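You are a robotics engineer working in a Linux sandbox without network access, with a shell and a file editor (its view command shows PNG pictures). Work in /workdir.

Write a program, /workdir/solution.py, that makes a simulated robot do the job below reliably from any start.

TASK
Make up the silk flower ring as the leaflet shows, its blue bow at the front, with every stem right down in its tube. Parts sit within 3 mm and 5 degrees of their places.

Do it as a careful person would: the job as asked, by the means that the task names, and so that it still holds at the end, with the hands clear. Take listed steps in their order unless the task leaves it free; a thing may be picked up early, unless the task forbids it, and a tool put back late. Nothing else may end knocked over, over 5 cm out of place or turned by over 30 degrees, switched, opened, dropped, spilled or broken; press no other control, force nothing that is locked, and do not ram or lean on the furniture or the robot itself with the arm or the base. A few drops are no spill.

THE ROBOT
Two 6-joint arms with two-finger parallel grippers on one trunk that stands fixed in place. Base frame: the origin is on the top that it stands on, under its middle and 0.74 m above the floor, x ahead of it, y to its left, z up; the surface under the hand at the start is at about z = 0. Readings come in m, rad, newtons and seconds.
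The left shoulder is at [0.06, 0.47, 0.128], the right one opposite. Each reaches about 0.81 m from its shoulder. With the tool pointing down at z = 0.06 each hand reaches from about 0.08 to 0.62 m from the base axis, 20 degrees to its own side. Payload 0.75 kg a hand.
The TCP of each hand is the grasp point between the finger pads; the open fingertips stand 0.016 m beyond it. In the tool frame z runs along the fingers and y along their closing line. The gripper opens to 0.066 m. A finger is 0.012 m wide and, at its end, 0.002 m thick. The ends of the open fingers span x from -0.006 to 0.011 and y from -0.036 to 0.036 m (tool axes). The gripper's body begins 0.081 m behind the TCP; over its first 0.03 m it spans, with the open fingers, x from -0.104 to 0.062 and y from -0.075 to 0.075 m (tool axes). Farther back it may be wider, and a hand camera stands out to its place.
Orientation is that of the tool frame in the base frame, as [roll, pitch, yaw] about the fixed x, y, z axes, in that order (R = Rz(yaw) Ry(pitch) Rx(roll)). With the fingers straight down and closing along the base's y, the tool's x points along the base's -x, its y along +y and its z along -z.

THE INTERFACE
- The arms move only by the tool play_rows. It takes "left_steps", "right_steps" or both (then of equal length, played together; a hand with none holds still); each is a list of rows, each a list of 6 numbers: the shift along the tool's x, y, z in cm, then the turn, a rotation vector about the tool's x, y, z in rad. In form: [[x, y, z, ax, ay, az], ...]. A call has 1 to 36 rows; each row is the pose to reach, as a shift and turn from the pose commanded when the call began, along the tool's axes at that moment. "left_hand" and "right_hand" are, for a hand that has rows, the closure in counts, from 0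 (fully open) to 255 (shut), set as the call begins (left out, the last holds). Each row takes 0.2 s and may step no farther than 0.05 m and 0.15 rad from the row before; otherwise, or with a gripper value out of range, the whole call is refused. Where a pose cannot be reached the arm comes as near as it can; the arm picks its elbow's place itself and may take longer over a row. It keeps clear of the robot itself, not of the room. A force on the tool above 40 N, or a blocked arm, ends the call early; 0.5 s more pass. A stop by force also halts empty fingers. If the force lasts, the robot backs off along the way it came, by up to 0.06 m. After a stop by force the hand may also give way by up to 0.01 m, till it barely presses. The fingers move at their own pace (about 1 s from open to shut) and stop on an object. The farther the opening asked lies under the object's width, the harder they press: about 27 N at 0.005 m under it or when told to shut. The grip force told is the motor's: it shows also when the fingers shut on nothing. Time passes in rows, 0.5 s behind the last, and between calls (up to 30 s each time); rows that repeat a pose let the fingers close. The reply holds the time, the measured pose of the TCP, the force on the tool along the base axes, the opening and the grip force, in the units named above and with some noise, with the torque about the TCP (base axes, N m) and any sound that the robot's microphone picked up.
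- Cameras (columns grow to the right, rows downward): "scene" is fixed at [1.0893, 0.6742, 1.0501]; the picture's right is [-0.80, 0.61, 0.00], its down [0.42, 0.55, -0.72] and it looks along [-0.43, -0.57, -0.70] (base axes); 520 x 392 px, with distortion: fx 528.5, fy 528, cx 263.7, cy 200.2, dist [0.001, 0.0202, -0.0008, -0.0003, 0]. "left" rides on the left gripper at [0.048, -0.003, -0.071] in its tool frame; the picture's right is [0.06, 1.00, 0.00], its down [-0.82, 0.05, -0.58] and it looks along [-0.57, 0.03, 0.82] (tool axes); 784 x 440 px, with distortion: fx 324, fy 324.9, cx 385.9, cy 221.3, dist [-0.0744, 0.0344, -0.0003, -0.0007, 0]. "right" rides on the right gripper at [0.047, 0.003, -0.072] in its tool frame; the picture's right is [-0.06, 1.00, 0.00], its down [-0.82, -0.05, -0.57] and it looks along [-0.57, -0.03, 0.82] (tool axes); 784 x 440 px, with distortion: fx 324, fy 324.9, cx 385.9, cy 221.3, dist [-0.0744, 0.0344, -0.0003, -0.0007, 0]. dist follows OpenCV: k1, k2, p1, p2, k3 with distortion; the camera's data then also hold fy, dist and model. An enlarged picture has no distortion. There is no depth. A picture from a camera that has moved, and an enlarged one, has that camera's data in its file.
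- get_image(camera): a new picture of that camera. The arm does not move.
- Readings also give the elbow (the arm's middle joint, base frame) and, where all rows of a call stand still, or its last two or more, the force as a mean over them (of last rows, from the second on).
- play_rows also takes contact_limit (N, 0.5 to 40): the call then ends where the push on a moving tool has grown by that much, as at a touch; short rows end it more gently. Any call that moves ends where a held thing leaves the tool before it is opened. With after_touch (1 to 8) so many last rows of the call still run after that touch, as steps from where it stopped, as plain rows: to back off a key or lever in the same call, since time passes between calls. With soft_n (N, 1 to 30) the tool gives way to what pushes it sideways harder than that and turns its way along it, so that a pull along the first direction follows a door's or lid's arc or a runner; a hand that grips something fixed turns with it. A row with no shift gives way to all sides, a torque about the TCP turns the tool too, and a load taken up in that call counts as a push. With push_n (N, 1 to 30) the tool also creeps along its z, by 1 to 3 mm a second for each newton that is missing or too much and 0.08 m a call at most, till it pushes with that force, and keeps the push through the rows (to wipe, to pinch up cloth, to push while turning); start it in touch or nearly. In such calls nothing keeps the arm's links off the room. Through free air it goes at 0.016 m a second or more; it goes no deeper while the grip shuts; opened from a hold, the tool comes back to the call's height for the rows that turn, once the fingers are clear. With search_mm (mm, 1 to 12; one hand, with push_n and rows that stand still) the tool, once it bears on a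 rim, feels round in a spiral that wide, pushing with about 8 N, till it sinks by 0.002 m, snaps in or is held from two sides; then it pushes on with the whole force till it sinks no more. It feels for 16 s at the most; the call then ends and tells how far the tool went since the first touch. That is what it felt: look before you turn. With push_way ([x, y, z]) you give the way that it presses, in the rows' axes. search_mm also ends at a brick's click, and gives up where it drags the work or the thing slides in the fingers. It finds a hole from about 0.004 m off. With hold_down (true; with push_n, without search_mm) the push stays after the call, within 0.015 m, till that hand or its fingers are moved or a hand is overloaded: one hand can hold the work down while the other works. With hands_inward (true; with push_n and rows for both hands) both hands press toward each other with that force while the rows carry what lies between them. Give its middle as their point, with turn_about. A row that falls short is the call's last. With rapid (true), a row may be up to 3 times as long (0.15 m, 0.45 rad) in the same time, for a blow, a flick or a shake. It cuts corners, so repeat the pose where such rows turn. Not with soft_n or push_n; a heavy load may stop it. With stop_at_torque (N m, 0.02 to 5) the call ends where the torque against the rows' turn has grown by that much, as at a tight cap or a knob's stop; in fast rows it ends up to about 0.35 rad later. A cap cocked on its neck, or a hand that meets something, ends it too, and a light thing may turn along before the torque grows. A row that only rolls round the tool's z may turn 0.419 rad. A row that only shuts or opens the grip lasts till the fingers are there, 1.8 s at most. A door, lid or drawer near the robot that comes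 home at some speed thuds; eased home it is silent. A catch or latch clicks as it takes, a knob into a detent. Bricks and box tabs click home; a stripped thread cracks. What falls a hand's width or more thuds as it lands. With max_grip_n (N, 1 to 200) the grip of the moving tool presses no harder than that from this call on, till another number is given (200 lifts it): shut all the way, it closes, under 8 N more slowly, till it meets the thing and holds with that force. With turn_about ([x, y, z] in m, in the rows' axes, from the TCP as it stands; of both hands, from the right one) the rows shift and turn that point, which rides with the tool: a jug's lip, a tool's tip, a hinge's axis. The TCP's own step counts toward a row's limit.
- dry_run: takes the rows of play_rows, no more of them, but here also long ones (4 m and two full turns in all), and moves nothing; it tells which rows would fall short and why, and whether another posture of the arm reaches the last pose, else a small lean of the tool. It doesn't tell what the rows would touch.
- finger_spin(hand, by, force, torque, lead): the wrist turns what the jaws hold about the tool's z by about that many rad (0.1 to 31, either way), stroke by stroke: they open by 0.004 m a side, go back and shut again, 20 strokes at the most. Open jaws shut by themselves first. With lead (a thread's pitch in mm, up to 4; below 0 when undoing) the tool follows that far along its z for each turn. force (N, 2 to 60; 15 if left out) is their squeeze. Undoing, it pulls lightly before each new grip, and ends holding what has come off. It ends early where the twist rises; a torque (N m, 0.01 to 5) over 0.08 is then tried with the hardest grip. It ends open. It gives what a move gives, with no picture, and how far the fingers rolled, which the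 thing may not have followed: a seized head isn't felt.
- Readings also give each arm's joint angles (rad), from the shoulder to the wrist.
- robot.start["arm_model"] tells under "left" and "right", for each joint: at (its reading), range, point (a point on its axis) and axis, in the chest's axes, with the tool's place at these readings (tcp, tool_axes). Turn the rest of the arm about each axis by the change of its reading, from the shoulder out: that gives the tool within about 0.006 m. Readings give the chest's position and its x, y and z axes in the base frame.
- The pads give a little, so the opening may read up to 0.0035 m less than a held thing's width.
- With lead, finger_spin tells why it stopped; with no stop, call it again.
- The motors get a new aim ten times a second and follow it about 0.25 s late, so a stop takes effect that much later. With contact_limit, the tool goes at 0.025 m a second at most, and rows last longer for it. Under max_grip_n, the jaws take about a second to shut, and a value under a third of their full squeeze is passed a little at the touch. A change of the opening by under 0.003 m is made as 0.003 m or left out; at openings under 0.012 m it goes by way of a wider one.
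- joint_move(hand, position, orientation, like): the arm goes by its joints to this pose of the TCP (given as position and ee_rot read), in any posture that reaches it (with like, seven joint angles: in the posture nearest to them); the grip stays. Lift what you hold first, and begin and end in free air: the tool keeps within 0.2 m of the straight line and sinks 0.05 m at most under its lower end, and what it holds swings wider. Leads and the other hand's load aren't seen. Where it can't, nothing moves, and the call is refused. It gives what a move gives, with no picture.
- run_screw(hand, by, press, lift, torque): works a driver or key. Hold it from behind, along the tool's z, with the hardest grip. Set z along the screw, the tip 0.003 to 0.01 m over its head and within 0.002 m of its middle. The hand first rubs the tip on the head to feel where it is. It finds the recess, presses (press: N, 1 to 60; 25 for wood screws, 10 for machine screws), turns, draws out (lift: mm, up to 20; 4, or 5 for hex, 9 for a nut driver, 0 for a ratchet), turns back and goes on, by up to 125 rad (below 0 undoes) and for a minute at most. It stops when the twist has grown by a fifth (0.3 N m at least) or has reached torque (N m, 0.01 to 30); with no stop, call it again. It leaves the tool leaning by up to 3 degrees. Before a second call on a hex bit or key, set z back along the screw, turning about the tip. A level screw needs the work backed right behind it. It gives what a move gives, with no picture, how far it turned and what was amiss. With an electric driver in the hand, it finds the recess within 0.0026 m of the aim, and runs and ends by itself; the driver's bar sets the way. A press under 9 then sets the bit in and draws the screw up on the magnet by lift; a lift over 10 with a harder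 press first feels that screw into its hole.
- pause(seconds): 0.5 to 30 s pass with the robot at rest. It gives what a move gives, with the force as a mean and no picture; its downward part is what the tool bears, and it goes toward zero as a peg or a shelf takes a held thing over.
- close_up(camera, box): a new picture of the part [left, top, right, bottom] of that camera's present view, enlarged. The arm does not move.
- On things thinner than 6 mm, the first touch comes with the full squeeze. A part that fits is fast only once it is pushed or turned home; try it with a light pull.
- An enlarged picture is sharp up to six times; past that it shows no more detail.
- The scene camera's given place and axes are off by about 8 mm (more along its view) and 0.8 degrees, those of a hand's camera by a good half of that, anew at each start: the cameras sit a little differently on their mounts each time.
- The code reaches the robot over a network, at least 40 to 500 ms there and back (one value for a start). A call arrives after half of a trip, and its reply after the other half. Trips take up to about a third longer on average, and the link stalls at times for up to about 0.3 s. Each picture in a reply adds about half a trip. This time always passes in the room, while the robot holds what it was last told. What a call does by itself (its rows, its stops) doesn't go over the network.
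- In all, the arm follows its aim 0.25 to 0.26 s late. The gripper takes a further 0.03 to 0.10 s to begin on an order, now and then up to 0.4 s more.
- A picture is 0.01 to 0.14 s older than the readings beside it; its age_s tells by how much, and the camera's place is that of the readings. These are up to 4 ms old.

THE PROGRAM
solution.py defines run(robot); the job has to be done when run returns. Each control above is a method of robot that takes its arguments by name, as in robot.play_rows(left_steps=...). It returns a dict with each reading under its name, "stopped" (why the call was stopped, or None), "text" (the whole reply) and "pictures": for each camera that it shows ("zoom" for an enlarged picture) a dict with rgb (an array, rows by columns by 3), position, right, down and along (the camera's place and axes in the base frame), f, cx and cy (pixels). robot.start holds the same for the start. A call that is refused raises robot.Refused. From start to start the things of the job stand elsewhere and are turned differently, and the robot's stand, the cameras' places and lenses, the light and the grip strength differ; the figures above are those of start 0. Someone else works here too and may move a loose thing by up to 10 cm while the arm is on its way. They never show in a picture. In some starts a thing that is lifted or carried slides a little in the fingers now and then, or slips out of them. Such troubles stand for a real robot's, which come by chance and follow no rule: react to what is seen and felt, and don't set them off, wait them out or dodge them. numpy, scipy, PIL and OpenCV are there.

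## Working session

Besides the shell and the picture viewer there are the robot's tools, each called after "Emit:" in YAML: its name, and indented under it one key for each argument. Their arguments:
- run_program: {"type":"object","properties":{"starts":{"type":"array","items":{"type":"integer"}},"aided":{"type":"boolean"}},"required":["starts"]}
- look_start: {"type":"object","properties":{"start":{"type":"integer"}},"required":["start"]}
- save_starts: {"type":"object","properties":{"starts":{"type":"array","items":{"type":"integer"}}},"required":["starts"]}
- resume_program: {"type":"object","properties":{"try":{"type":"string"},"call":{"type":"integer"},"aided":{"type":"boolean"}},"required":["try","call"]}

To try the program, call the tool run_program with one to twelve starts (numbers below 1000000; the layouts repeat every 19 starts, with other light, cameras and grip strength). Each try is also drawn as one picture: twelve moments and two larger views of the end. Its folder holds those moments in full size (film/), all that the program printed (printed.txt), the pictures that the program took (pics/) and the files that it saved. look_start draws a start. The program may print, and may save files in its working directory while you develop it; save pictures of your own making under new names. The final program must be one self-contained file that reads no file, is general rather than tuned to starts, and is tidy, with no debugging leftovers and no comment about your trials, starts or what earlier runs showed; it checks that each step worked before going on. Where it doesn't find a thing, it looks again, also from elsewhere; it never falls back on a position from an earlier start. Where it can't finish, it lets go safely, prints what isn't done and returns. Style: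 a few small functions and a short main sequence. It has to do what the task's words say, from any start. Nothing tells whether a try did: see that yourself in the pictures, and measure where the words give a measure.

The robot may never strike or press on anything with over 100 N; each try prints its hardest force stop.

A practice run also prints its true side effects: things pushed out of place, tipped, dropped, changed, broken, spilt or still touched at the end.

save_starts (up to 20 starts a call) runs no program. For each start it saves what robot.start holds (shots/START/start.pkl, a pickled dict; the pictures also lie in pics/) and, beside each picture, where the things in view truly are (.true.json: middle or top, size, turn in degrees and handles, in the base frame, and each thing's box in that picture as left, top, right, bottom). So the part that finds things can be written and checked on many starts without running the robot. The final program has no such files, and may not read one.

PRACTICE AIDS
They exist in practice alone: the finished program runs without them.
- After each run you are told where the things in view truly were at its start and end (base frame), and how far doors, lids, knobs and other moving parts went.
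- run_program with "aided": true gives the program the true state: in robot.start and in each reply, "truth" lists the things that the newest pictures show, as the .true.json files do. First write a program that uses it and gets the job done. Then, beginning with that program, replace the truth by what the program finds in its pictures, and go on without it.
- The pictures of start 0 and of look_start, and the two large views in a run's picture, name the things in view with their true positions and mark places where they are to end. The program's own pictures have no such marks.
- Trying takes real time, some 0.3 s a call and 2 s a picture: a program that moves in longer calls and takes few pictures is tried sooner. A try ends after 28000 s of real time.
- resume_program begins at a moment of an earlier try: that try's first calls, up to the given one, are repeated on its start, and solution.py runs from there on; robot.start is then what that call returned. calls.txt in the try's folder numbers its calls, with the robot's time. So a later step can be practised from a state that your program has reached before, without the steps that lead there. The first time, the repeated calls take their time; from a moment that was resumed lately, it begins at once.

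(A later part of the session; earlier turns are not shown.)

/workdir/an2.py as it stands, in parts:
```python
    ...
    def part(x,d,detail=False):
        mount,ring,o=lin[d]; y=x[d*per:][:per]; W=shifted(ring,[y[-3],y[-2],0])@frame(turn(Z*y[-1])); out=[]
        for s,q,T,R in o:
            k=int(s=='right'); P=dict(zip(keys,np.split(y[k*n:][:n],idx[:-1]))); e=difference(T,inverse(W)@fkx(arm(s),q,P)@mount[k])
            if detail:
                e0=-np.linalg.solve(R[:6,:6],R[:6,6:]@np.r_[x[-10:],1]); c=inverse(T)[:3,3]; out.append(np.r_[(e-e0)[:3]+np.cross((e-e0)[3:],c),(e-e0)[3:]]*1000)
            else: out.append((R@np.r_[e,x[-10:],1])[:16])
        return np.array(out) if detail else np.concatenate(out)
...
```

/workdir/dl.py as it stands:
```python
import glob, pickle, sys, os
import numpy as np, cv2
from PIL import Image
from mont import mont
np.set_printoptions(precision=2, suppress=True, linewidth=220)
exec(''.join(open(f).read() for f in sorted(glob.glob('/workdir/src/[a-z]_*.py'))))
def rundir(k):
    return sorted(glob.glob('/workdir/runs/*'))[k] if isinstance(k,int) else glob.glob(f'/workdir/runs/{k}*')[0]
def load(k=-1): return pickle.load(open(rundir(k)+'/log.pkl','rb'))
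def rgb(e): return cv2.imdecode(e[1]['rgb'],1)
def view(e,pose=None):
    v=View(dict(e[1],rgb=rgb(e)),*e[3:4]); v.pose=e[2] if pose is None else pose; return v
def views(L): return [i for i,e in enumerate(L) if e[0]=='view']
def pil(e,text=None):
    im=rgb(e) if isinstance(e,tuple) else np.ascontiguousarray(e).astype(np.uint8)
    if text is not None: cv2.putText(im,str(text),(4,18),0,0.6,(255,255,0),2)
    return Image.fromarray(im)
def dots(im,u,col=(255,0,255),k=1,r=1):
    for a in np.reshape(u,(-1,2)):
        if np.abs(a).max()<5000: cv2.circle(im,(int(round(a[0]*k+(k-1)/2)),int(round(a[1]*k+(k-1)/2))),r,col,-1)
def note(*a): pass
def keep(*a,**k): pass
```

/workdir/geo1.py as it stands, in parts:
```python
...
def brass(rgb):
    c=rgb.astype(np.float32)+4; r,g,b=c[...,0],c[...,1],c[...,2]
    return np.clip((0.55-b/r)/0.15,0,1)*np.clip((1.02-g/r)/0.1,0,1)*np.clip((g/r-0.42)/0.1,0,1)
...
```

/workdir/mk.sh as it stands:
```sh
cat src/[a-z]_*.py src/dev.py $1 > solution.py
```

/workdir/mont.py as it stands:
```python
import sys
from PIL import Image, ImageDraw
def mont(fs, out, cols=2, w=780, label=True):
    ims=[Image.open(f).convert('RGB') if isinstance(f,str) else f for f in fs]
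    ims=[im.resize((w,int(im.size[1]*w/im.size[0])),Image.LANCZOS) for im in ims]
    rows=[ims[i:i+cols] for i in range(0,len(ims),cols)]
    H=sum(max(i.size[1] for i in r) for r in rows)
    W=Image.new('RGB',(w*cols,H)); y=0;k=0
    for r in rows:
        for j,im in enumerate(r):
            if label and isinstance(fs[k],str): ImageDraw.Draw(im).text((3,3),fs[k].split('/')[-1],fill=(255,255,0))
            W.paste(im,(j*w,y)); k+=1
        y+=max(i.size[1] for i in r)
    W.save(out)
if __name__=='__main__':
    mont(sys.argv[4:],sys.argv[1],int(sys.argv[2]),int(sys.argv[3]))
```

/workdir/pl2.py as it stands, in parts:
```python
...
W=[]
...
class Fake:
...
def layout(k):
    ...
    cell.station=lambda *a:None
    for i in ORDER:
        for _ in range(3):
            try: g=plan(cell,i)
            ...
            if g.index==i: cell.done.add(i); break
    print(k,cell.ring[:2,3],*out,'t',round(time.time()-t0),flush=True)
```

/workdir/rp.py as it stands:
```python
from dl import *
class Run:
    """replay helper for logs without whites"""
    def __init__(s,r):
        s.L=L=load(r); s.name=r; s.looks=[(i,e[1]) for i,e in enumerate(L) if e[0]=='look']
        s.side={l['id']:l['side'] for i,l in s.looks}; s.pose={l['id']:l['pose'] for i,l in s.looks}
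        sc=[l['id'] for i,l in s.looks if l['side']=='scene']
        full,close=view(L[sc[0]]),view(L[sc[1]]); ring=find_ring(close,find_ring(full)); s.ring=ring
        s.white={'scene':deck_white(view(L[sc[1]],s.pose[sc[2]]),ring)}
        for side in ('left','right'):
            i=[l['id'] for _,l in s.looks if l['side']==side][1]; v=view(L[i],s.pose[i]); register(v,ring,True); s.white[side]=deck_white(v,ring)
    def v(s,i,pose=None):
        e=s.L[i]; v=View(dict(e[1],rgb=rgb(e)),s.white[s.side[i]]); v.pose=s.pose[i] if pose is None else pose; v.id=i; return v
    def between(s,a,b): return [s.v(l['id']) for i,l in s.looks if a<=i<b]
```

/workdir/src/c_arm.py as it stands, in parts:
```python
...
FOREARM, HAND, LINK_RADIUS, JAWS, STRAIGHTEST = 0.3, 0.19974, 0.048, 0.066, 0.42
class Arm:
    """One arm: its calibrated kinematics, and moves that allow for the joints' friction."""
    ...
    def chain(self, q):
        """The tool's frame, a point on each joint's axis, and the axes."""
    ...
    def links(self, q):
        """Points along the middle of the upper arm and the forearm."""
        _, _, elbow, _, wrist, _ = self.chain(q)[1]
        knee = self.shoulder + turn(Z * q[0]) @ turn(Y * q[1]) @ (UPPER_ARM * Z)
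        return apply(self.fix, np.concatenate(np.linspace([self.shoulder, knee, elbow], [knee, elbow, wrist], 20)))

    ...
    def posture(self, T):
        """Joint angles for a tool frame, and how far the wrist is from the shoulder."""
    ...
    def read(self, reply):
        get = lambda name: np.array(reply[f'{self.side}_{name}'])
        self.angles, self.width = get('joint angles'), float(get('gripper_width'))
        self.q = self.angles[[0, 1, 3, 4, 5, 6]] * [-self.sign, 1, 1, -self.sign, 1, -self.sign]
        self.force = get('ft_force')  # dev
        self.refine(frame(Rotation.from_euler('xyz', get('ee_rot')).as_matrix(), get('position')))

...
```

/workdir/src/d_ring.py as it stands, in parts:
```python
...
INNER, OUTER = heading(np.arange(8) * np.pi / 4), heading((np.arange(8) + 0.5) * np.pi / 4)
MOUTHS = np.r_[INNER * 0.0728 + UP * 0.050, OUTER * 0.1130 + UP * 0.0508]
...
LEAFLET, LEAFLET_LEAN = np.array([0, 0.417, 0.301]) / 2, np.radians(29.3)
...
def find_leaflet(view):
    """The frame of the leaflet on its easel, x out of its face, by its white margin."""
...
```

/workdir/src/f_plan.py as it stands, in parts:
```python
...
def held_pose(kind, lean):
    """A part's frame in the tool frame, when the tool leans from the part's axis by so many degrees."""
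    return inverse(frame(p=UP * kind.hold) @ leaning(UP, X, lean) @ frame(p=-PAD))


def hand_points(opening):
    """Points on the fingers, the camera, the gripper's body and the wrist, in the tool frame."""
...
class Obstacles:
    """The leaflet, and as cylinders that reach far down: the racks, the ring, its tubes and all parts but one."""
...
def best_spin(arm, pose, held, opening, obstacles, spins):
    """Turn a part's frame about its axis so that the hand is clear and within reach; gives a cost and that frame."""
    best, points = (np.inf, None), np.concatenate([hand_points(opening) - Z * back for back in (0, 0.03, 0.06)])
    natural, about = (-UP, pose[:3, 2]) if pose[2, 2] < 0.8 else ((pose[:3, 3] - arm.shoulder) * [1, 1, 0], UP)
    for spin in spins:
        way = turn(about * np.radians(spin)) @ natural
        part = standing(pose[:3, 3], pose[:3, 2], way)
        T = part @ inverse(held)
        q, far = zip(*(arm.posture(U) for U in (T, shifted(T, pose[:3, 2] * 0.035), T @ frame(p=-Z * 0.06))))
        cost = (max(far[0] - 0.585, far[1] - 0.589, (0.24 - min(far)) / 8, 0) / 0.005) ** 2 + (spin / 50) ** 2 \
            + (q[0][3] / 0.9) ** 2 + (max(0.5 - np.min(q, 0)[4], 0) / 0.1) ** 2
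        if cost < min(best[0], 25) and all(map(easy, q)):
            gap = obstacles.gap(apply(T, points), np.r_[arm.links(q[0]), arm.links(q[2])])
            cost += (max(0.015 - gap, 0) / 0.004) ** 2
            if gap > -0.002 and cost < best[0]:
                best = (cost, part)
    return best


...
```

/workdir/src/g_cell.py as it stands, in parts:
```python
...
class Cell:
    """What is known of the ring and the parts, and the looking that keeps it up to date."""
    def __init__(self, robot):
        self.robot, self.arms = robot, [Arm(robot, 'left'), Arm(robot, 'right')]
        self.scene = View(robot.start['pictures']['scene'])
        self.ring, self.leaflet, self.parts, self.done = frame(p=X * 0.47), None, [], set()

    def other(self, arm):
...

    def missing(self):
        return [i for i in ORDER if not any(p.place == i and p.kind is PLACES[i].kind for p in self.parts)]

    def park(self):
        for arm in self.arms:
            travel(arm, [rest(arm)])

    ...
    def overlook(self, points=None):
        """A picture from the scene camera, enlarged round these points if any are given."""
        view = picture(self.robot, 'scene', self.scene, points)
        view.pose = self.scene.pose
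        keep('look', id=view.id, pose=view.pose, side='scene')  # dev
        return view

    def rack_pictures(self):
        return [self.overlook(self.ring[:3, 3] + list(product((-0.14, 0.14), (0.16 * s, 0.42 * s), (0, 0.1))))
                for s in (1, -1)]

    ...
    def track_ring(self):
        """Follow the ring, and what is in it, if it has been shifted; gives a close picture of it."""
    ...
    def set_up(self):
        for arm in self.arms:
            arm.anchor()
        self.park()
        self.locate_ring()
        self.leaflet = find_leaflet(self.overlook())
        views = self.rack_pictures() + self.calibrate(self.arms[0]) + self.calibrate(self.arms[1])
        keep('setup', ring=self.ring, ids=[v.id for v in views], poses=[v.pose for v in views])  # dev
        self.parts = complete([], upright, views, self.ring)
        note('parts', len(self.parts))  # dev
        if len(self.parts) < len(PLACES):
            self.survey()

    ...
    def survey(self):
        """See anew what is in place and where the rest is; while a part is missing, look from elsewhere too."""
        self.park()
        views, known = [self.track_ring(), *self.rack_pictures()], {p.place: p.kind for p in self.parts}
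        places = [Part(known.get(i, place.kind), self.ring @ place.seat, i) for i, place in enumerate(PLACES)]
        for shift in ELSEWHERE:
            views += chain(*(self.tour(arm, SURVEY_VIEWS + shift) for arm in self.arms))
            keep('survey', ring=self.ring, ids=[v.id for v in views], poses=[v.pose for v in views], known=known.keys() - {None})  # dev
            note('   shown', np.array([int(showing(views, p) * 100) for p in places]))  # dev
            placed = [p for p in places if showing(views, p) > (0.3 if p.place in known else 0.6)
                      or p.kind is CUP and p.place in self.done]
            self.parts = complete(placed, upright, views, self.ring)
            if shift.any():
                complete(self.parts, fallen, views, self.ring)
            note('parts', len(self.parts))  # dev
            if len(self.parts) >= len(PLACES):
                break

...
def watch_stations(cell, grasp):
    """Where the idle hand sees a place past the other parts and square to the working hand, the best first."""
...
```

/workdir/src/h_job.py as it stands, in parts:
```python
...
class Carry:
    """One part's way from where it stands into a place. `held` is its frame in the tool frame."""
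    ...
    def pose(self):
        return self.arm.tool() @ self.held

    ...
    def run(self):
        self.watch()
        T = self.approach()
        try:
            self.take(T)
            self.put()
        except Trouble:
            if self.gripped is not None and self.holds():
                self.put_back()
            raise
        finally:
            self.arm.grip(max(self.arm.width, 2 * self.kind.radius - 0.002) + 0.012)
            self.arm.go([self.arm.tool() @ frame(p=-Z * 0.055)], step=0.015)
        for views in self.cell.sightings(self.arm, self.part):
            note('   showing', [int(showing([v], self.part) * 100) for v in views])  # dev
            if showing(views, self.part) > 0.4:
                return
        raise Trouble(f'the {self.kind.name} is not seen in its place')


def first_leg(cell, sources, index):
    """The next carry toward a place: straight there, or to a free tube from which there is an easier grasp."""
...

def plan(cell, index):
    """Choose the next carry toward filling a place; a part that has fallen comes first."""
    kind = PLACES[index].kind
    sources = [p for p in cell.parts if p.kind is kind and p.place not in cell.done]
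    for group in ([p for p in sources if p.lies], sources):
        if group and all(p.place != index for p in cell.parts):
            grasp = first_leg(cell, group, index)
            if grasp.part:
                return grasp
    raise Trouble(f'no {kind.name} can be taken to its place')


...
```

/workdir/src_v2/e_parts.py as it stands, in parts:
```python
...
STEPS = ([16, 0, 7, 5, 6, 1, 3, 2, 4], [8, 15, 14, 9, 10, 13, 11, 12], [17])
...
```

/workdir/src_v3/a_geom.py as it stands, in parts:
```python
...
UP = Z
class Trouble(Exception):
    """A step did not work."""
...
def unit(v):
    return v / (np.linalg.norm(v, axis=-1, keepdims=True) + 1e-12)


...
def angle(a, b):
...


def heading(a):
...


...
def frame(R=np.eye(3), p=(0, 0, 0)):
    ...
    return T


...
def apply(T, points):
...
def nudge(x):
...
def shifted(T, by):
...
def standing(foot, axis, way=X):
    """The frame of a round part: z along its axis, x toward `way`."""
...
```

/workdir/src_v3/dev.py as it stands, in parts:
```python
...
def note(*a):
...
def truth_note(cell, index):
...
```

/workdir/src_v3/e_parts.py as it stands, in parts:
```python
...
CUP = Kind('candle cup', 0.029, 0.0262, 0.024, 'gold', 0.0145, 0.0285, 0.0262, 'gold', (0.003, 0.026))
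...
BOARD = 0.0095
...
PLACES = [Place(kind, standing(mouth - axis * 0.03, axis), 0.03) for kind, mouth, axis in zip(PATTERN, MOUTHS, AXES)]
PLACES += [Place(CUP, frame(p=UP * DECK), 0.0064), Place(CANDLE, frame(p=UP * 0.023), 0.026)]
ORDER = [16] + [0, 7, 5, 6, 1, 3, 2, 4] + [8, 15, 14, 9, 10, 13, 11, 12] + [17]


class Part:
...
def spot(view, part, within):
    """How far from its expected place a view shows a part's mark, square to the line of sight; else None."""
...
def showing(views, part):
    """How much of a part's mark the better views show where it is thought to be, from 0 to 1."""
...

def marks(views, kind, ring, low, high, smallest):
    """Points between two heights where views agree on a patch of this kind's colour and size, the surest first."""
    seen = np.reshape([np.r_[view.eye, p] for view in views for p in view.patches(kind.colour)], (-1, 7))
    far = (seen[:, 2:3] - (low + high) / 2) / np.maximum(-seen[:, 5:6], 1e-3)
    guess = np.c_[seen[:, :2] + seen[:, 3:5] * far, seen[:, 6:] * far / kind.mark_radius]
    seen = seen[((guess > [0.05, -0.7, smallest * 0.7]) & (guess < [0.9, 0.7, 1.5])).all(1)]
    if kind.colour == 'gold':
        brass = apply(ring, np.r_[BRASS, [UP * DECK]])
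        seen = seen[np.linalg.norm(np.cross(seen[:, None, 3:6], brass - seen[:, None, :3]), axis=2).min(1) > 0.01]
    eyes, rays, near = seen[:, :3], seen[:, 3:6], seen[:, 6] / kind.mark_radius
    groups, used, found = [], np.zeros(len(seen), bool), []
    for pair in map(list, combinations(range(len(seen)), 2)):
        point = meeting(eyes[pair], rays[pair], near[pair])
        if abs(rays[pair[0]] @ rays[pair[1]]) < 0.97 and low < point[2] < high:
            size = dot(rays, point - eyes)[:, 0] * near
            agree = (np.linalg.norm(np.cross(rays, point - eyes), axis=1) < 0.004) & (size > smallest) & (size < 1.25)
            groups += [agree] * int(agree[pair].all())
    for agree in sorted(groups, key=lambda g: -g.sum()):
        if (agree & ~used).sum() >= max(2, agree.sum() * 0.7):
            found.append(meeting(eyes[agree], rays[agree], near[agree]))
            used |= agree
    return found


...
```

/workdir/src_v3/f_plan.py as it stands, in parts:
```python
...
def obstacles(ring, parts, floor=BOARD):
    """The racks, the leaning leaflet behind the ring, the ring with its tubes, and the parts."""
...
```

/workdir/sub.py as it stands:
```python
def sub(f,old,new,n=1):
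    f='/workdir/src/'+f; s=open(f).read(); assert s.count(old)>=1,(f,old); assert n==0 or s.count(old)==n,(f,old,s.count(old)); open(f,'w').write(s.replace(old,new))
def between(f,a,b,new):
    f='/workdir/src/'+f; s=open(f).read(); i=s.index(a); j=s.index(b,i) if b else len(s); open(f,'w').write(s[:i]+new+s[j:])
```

```bash
cd /workdir && python3 - <<'E'
from sub import *
sub('f_plan.py','''            gap = obstacles.gap(apply(T, points), np.r_[arm.links(q[0]), arm.links(q[2])])
''','''            postures = [*q, *(arm.posture(shifted(T, UP * height))[0] for height in (0.08, 0.12))]
            gap = obstacles.gap(apply(T, points), np.concatenate([arm.links(q) for q in postures]))
''')
sub('g_cell.py','''        self.leaflet = find_leaflet(self.overlook())
''','''        self.leaflet = find_leaflet(self.overlook())
        keep('leaflet', pose=self.leaflet)  # dev
''')
E
(python3 pl2.py 0 1 2 3 4 5 6 7 8 9 > o1.txt 2>&1 & python3 pl2.py 10 11 12 13 14 15 16 17 18 > o2.txt 2>&1; wait; cat o1.txt o2.txt | sed -E 's/ (0R|7R|5R|6R|1L|3L|2L|4R|14R|9L|17L)[0-9]+\b([^([]|$)/\2/g; s/ (0R|7R|5R|6R|1L|3L|2L|4R|14R|9L|17L)[0-9]+\b([^([]|$)/\2/g')
cat > lk.py <<'E'
from dl import *
from pl2 import Fake
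import re
LEAF=pickle.load(open('leaf.pkl','rb'))
def dist(P,c):
    u=unit(c[1]-c[0]); w=unit(c[3]-c[0]); d=P-c[0]
    a=np.clip(d@u,0,np.linalg.norm(c[1]-c[0])); b=np.clip(d@w,0,np.linalg.norm(c[3]-c[0]))
    return np.linalg.norm(d-a[:,None]*u-b[:,None]*w,axis=1).min()
for d in sorted(glob.glob(f'runs/{sys.argv[1]}*')):
    r=d.split('/')[1]; L=load(r); jobs=[(int(m[1]),m[2]+m[3][0].upper()) for m in re.finditer(r'\[(\d+)\] JOB \d+ (\d+) .* (left|right) ',open(f'runs/{r}/notes.txt').read())]
    if r in LEAF: c=LEAF[r]
    else:
        P=[e[1]['pose'] for e in L if e[0]=='leaflet'][0]; ring=[e[1]['ring'] for e in L if e[0]=='setup'][0]
        tr=[t for e in L if e[0]=='call' and e[4].get('truth') for t in e[4]['truth'] if 'base' in t['name']]
        c=apply(P,LEAFLET*np.array([[0,-1,1],[0,1,1],[0,1,-1],[0,-1,-1]]))+(np.r_[np.array(tr[0]['centre'][:2])-ring[:2,3],0] if tr else 0)
    res={}; A={s:Arm(Fake(0),s) for s in ('left','right')}; texts=[]
    for i,e in enumerate(L):
        if e[0]!='call': continue
        if 'leant' in e[4].get('text',''): texts.append(i)
        if e[2]=='joint_move':
            arm=A[e[3]['hand']]; arm.command=frame(Rotation.from_euler('xyz',e[3]['orientation']).as_matrix(),e[3]['position']); arm.read(e[4])
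        if e[2]=='play_rows':
            s='left' if 'left_steps' in e[3] else 'right'; arm=A[s]; arm.read(e[4]); job=([j for k,j in jobs if k<=i] or ['setup'])[-1]
            key=job+('' if job[-1]==s[0].upper() else '/'+s[0]); Ts=[arm.command@nudge(np.array(row)/[100,100,100,1,1,1]) for row in e[3][s+'_steps']]
            arm.command=arm.reading if e[4]['stopped'] else Ts[-1]
            for T in Ts[:-2]:
                q=arm.posture(T)[0]+[0,0.015,0,0,0,0]
                res.setdefault(key,[]).append((dist(arm.links(q),c),i,dist(apply(T,hand_points(JAWS)),c)))
    print(r[-10:],'LEANT' if texts else '',*texts,*[f'{k}:{min(v)[0]*1000:.0f}@{min(v)[1]}' for k,v in res.items() if min(v)[0]<0.07],'| hand',*[f'{k}:{min(x[2] for x in v)*1000:.0f}' for k,v in res.items() if min(x[2] for x in v)<0.025])
E
python3 lk.py 015; python3 lk.py 016
```

```text
0 [ 0.48 -0.07] 16R10(9) 6R15 4R20 8L60(13) 15R45 10L15 11L20 13R15 11L20 12R15 t 6
1 [ 0.46 -0.05] 16R10(9) 6R20 4R15 8L45 15R45(7) 10L15 11L20 13R15 11L20 12R15 t 6
2 [ 0.44 -0.06] 16R10(9) 6R20 4R15 8L50(7) 15R30 10L15 11L20 13R15 11L20 12R20 t 7
3 [ 0.45 -0.05] 16R10(9) 6R20 4R15 8L55(9) 15R35 10L15 11L20 13R15 11L20 12R15 t 6
4 [ 0.49 -0.04] 16R10(11) 6R20 4R15 8L60(12) 15R45 10L15 11L15 13R15 11L15 12R15 t 6
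5 [ 0.5  -0.02] 16R20(12) 6R20 4R20 8L60(11) 15R50(8) 10L20 11L15 13R15 11L15 12R15 t 6
6 [ 0.45 -0.07] 16R10(9) 6R15 4R20 8L50(7) 15R35 10L15 11L20[w0.18] 13R15 11L20[w0.18] 12R15[w0.14] t 6
7 [ 0.49 -0.04] 16R40(10) 6R15 4R20 8L55(9) 15R50(7) 10L15 11L20 13R15 11L20 12R15 t 6
8 [ 0.45 -0.03] 16R10(9) 6R20 4R20 8L55(8) 15R35 10L15 13L60(13) 11L20 12R20 t 6
9 [ 0.5  -0.05] 16R35(8) 6R20 4R20 8L65(29) 15R40 10L20 11L15 13R20 11L15 12R15 t 7
10 [ 0.45 -0.05] 16R10(9) 6R20 4R15 8L40 15R45 10L15 11L20 13R15 11L20 12R15 t 6
11 [ 0.44 -0.06] 16R10(9) 6R20 4R15 8L55(9) 15R30 10L15 11L20[w0.19] 13R15 11L20[w0.19] 12R15 t 6
12 [ 0.48 -0.04] 16R10(11) 6R20 4R20 8L60(14) 15R40 10L15 13L60(13) 11L15 12R15 t 6
13 [ 0.45 -0.06] 16R10(8) 6R20 4R15 8L55(9) 15R35 10L15 11L15 13R15 11L15 12R15 t 6
14 [ 0.48 -0.06] 16R10(9) 6R20 4R15 8L60(16) 15R40 10L15 11L15 13R15 11L15 12R15 t 7
15 [ 0.47 -0.04] 16R20(11) 6R20 4R15 8L55(9) 15R40 10L15 11L15 13R15 11L15 12R20 t 6
16 [ 0.45 -0.06] 16R10(9) 6R15 4R20 8L45 15R40 10L15 11L20 13R15 11L20 12R15 t 6
17 [ 0.48 -0.05] 16R10(9) 6R20 4R15 8L50(8) 15R50(7) 10L15 11L20 13R15 11L20 12R15 t 6
18 [ 0.46 -0.04] 16R10(9) 6R15 4R20 8L45 15R45 10L15 11L20[w0.20] 13R15 11L20[w0.20] 12R15 t 6
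_start1008  | hand
_start4002  | hand
_start5004  | hand
_start7013 LEANT 798 10R:26@798 12L:29@988 17L:60@1015 | hand 11L:12 13R:3 12L:5 17L:14
_start8015  | hand 11L:25 13R:22
_start9017  | hand
start10001  | hand
start10002  16R:65@104 | hand 1L/r:24
start10003 LEANT 995 5L:66@343 10R:30@995 13R:42@1314 | hand 5L:1 10R:0
start10004  5L:63@374 | hand
start10005  15R:41@795 | hand
start10006  16R:60@106 0R:63@144 | hand
```

```bash
cd /workdir && cat > t22.py <<'E'
from rp import *
from pl2 import Fake, layout
import time
rng=np.random.default_rng(int(sys.argv[1])); LF=pickle.load(open('leaf19.pkl','rb'))
res=[]
for n in range(30):
    k=int(rng.integers(19)); cell=Cell(Fake(0)); cell.ring,cell.parts=layout(k); cell.leaflet=LF[k]
    stop=int(rng.integers(1,17))
    for i in ORDER[:stop]:
        p=[p for p in cell.parts if p.kind is PLACES[i].kind and p.place is None]
        p=min(p,key=lambda p:np.linalg.norm(p.pose[:3,3]-apply(cell.ring,PLACES[i].seat[:3,3]))); p.place=i; p.pose=cell.ring@PLACES[i].seat; cell.done.add(i)
    i=ORDER[stop]; p=[p for p in cell.parts if p.kind is PLACES[i].kind and p.place is None][0]
    for _ in range(100):
        e=np.radians(rng.choice([-5,0,15])); h=heading(np.array(rng.uniform(0,6.28))); ax=h*np.cos(e)+UP*np.sin(e)
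        mark=p.pose[:3,3]*[1,1,0]+h*rng.uniform(0.03,0.09)+np.r_[rng.normal(0,0.025,2),BOARD+p.kind.radius]
        if mark[0]<0.62 and min(np.linalg.norm((q.pose[:3,3]-mark)[:2]) for q in cell.parts if q is not p)>0.025 and np.linalg.norm((mark-cell.ring[:3,3])[:2])>0.15: break
    p.pose=standing(mark-ax*p.kind.mark,ax,-UP); t=time.time()
    g=first_leg(cell,[p],i); res.append(g.part is not None)
    arm=cell.arms[int(mark[1]<0)]
    if not g.part or len(sys.argv)>2: print(k,i,p.kind.name[:5],(mark*1000).round(),ax,round(angle(h,unit((mark-arm.shoulder)*[1,1,0]))),(g.index,g.arm.side,g.lean,round(g.cost)) if g.part else None,
        [(l,round(best_spin(arm,p.pose,held_pose(p.kind,l),2*p.kind.radius+0.02,Obstacles(cell,p),[0,15,-15,30,-30,45,-45])[0],0)) for l in (60,80,100,-70,-90) if best_spin(arm,p.pose,held_pose(p.kind,l),2*p.kind.radius+0.02,Obstacles(cell,p),[0,15,-15,30,-30,45,-45])[1] is not None],flush=True)
print(np.mean(res))
E
(python3 t22.py 0 > o1.txt 2>&1 & python3 t22.py 1 > o2.txt 2>&1; wait; cat o1.txt o2.txt | sed 's/np.float64//g')
```

```text
16 14 berry [ 574. -400.   27.] [0.97 0.25 0.  ] 7 None [(80, (11.0)), (100, (7.0))]
16 0 daisy [ 428. -414.   32.] [-0.6  -0.79 -0.09] 136 None []
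16 5 rose [519. 176.  28.] [-0.99 -0.16  0.  ] 138 None [(100, (14.0))]
13 7 rose [535. 285.  28.] [-0.78  0.63  0.  ] 162 None []
8 8 berry [ 615. -498.   27.] [ 0.91 -0.42  0.  ] 22 None [(100, (7.0))]
12 3 rose [ 438. -371.   28.] [-0.4   0.92  0.  ] 99 None []
0.8
14 4 daisy [ 438. -282.   32.] [-0.7   0.7  -0.09] 109 None []
15 7 rose [535. 201.  28.] [-0.04  1.   -0.09] 122 None [(100, (4.0))]
10 3 rose [ 462. -406.   28.] [ 0.29  0.95 -0.09] 64 None [(100, (9.0))]
10 5 rose [ 414. -467.   28.] [-0.78 -0.58  0.26] 144 None []
0.8666666666666667
```

```bash
cd /workdir && python3 - <<'E'
from sub import *
sub('e_parts.py','''ORDER = [16] + [0, 7, 5, 6, 1, 3, 2, 4] + [8, 15, 14, 9, 10, 13, 11, 12] + [17]
''','''STEPS = [[16], [0, 7, 5, 6, 1, 3, 2, 4], [8, 15, 14, 9, 10, 13, 11, 12], [17]]
ORDER = list(chain(*STEPS))
''')
sub('g_cell.py','''        self.ring, self.leaflet, self.parts, self.done = frame(p=X * 0.47), None, [], set()
''','''        self.ring, self.leaflet, self.parts = frame(p=X * 0.47), None, []
''')
sub('g_cell.py','''    def missing(self):
        return [i for i in ORDER if not any(p.place == i and p.kind is PLACES[i].kind for p in self.parts)]
''','''    def missing(self, places):
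        return [i for i in places if not any(p.place == i and p.kind is PLACES[i].kind for p in self.parts)]
''')
sub('g_cell.py','''        views, known = [self.track_ring(), *self.rack_pictures()], {p.place: p.kind for p in self.parts}
''','''        views = [self.track_ring(), *self.rack_pictures()]
        known = {p.place: p.kind for p in self.parts if p.place is not None}
''')
sub('g_cell.py',"known=known.keys() - {None})","known=set(known))")
sub('g_cell.py',"                      or p.kind is CUP and p.place in self.done]","                      or p.kind is CUP and len(known) > 1]")
between('h_job.py','def plan(',None,'''def plan(cell, places):
    """Choose the next carry toward the first of these places that can be served; a fallen part comes first."""
    for index in places:
        earlier = set(ORDER[:ORDER.index(index)]) - set(cell.missing(ORDER))
        sources = [p for p in cell.parts if p.kind is PLACES[index].kind and p.place not in earlier]
        for group in ([p for p in sources if p.lies], sources):
            if group and all(p.place != index for p in cell.parts):
                grasp = first_leg(cell, group, index)
                if grasp.part:
                    note('JOB', index, grasp.index, grasp.part.kind.name, grasp.arm.side, grasp.lean, grasp.cost, grasp.part.pose[:3, 3] * 1000)  # dev
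                    return grasp
    raise Trouble(f'no {PLACES[places[0]].kind.name} can be taken to its place')


def fill(cell, places):
    """Get the right parts into these places, looking everything over after each failure."""
    failures = 0
    for _ in range(3 * len(places) + 6):
        if not cell.missing(places):
            return
        try:
            Carry(cell, plan(cell, cell.missing(places))).run()
        except Trouble as trouble:
            note('TROUBLE', trouble)  # dev
            print('Looking again:', trouble)
            cell.survey()
            failures += 1
            if failures > 5:
                break
    if cell.missing(places):
        raise Trouble('a step of the leaflet cannot be finished')


def run(robot):
    cell = Cell(robot)
    try:
        cell.set_up()
        for step in STEPS:
            fill(cell, step)
        cell.survey()
        fill(cell, ORDER)
    except (Trouble, robot.Refused) as trouble:
        note('GIVE UP', trouble)  # dev
        print('Giving up:', trouble)
    with suppress(Trouble, robot.Refused):
        cell.park()
    cell.overlook(apply(cell.ring, np.r_[INNER * 0.15, MOUTHS * [1.3, 1.3, 2.4]]))  # dev
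    left = [f'{PLACES[i].kind.name} (place {i})' for i in cell.missing(ORDER)]
    print('Not in place: ' + ', '.join(left) if left else 'The flower ring is made up.')
''')
sub('h_job.py','''            if showing(views, self.part) > 0.4:
                return
''','''            if showing(views, self.part) > 0.4:
                truth_note(self.cell, self.grasp.index)  # dev
                return
''')
s=open('pl2.py').read()
i=s.index("    for i in ORDER:\n"); j=s.index("    print(k,cell")
s=s[:i]+'''    for step in STEPS:
        for _ in range(20):
            if not cell.missing(step): break
            try: g=plan(cell,cell.missing(step))
            except Trouble: out.append(f'{cell.missing(step)}NONE'); break
            watch_stations(cell,g); w=W[-1]
            out.append(f'{g.index}{g.arm.side[0].upper()}{g.lean}'+(f'({g.cost:.0f})' if g.cost>6 else '')+(f'[w{w:.2f}]' if w<0.2 else ''))
            g.part.pose=cell.ring@g.put; g.part.place=g.index
'''+s[j:]
open('pl2.py','w').write(s)
E
sed -i 's/; cell.done.add(i)//' t22.py; python3 pl2.py 6 9 12
```

```text
6 [ 0.45 -0.07] 16R10(9) 0R20 7R20 5R20 6R15 1L30 3L15 2L30 4R20 8L50(7) 15R35 14R20 9L20 10L15 11L20[w0.18] 13R15 11L20[w0.18] 12R15[w0.14] 17L30 t 6
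9 [ 0.5  -0.05] 16R35(8) 0R30 7R20 5R20 6R20 1L40 3L20 2L30 4R20 8L65(29) 15R40 14R20 9L25 10L20 11L15 13R20 11L15 12R15 17L35 t 7
12 [ 0.48 -0.04] 16R10(11) 0R30 7R20 5R20 6R20 1L30 3L20 2L25 4R20 8L60(14) 15R40 14R20 9L20 10L15 13L60(13) 11L15 12R15 17L30 t 5
```

```bash
cd /workdir && cat > t33.py <<'E'
from dl import *
for d in sorted(glob.glob(f'runs/{sys.argv[1]}*')):
    r=d.split('/')[1]; L=load(r); S=[e[1] for e in L if e[0]=='survey']; seen=set()
    for s in S:
        key=(tuple(sorted(s['known'])),len(s['ids']))
        if key in seen or len(s['ids'])>14: continue
        seen.add(key); V=[view(L[i],T) for i,T in zip(s['ids'],s['poses'])]
        P=[Part(p.kind,s['ring']@p.seat,i) for i,p in enumerate(PLACES)]
        cache={}
        for v in V:
            def patches(c,v=v,f=v.patches):
                if (id(v),c) not in cache: cache[id(v),c]=f(c)
                return cache[id(v),c]
            v.patches=patches
        st=[(int(showing(V,p)*100),sum(spot(v,p,0.008) is not None for v in V)) for p in P]
        print(r[-6:],'known',*[f'{i}:{a}/{b}' for i,(a,b) in enumerate(st) if i in s['known'] and (b<4 or a<60)],'| free',*[f'{i}:{a}/{b}' for i,(a,b) in enumerate(st) if i not in s['known'] and (a>10 or b)],flush=True)
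E
(python3 t33.py 015 > o1.txt 2>&1 & python3 t33.py 016 > o2.txt 2>&1; wait; cat o1.txt o2.txt)
```

```text
rt1008 known 0:75/3 11:46/2 15:49/1 16:41/0 | free
rt4002 known 0:75/2 16:42/0 | free
rt5004 known 0:85/3 11:59/3 15:64/2 16:38/0 | free
rt7013 known 0:71/1 15:72/3 16:41/0 | free
rt8015 known 0:67/2 11:70/3 15:58/0 16:37/0 | free
rt9017 known 16:41/0 | free
t10001 known 0:72/3 | free 4:44/0
t10001 known 0:73/3 | free
t10001 known 0:73/3 11:75/2 15:71/3 16:41/0 | free
t10002 known | free 4:43/0
t10002 known | free 4:40/0
t10003 known 0:82/2 | free 4:63/0
t10003 known 0:83/2 15:53/3 | free
t10003 known 0:81/2 15:55/3 16:69/3 | free
t10004 known 0:80/3 | free 3:27/0 4:14/0 17:31/0
t10004 known 0:79/2 16:100/3 | free 3:26/0 17:21/0
t10005 known 0:81/2 | free 4:43/0
t10005 known 0:83/2 | free
t10005 known 0:84/2 | free
t10006 known 0:66/2 | free 4:67/0
t10006 known 0:67/2 | free 4:34/0
```

```bash
cd /workdir && cat > t34.py <<'E'
from dl import *
for d in sorted(glob.glob(f'runs/01[56]*')):
    r=d.split('/')[1]; L=load(r); s=[e[1] for e in L if e[0]=='setup'][0]
    V=[view(L[i],T) for i,T in zip(s['ids'],s['poses'])]
    P=[Part(p.kind,s['ring']@p.seat,i) for i,p in enumerate(PLACES)]
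    print(r[-6:],*[f'{p.place}:{int(showing(V,p)*100)}/{sum(spot(v,p,0.008) is not None for v in V)}' for p in P if showing(V,p)>0.15],flush=True)
E
python3 t34.py
```

```text
rt1008 4:31/0 16:23/1
rt4002 4:38/0 16:23/1
rt5004 4:51/0 16:23/2
rt7013 4:37/0 16:25/2
rt8015 4:52/0 16:24/2
rt9017 4:45/0 16:23/1
t10001 4:56/0 16:22/1
t10002 4:55/0 16:24/1
t10003 4:39/0 16:24/2
t10004 16:23/2
t10005 4:61/0 16:22/1
t10006 4:46/0 16:24/1
```

```bash
cd /workdir && python3 - <<'E'
from sub import *
sub('e_parts.py','''def marks(''','''def seated(views, part, expected):
    """Whether a part is seen in its place. It has to show as a patch if it is unexpected or coloured like the brass."""
    if expected and part.kind.colour != 'gold':
        return showing(views, part) > 0.3
    return showing(views, part) > 0.45 and any(spot(view, part, 0.008) is not None for view in views)


def marks(''')
sub('g_cell.py','''            placed = [p for p in places if showing(views, p) > (0.3 if p.place in known else 0.6)
                      or p.kind is CUP and len(known) > 1]
''','''            placed = [p for p in places if seated(views, p, p.place in known) or p.kind is CUP and len(known) > 1]
''')
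E
sed -n '/def survey/,/def sightings/p' src/g_cell.py; sh mk.sh; python3 -c "import solution"
```

```text
    def survey(self):
        """See anew what is in place and where the rest is; while a part is missing, look from elsewhere too."""
        self.park()
        views = [self.track_ring(), *self.rack_pictures()]
        known = {p.place: p.kind for p in self.parts if p.place is not None}
        places = [Part(known.get(i, place.kind), self.ring @ place.seat, i) for i, place in enumerate(PLACES)]
        for shift in ELSEWHERE:
            views += chain(*(self.tour(arm, SURVEY_VIEWS + shift) for arm in self.arms))
            keep('survey', ring=self.ring, ids=[v.id for v in views], poses=[v.pose for v in views], known=set(known))  # dev
            note('   shown', np.array([int(showing(views, p) * 100) for p in places]))  # dev
            placed = [p for p in places if seated(views, p, p.place in known) or p.kind is CUP and len(known) > 1]
            self.parts = complete(placed, upright, views, self.ring)
            if shift.any():
                complete(self.parts, fallen, views, self.ring)
            note('parts', len(self.parts))  # dev
            if len(self.parts) >= len(PLACES):
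                break

    def sightings(self, arm, part):
```

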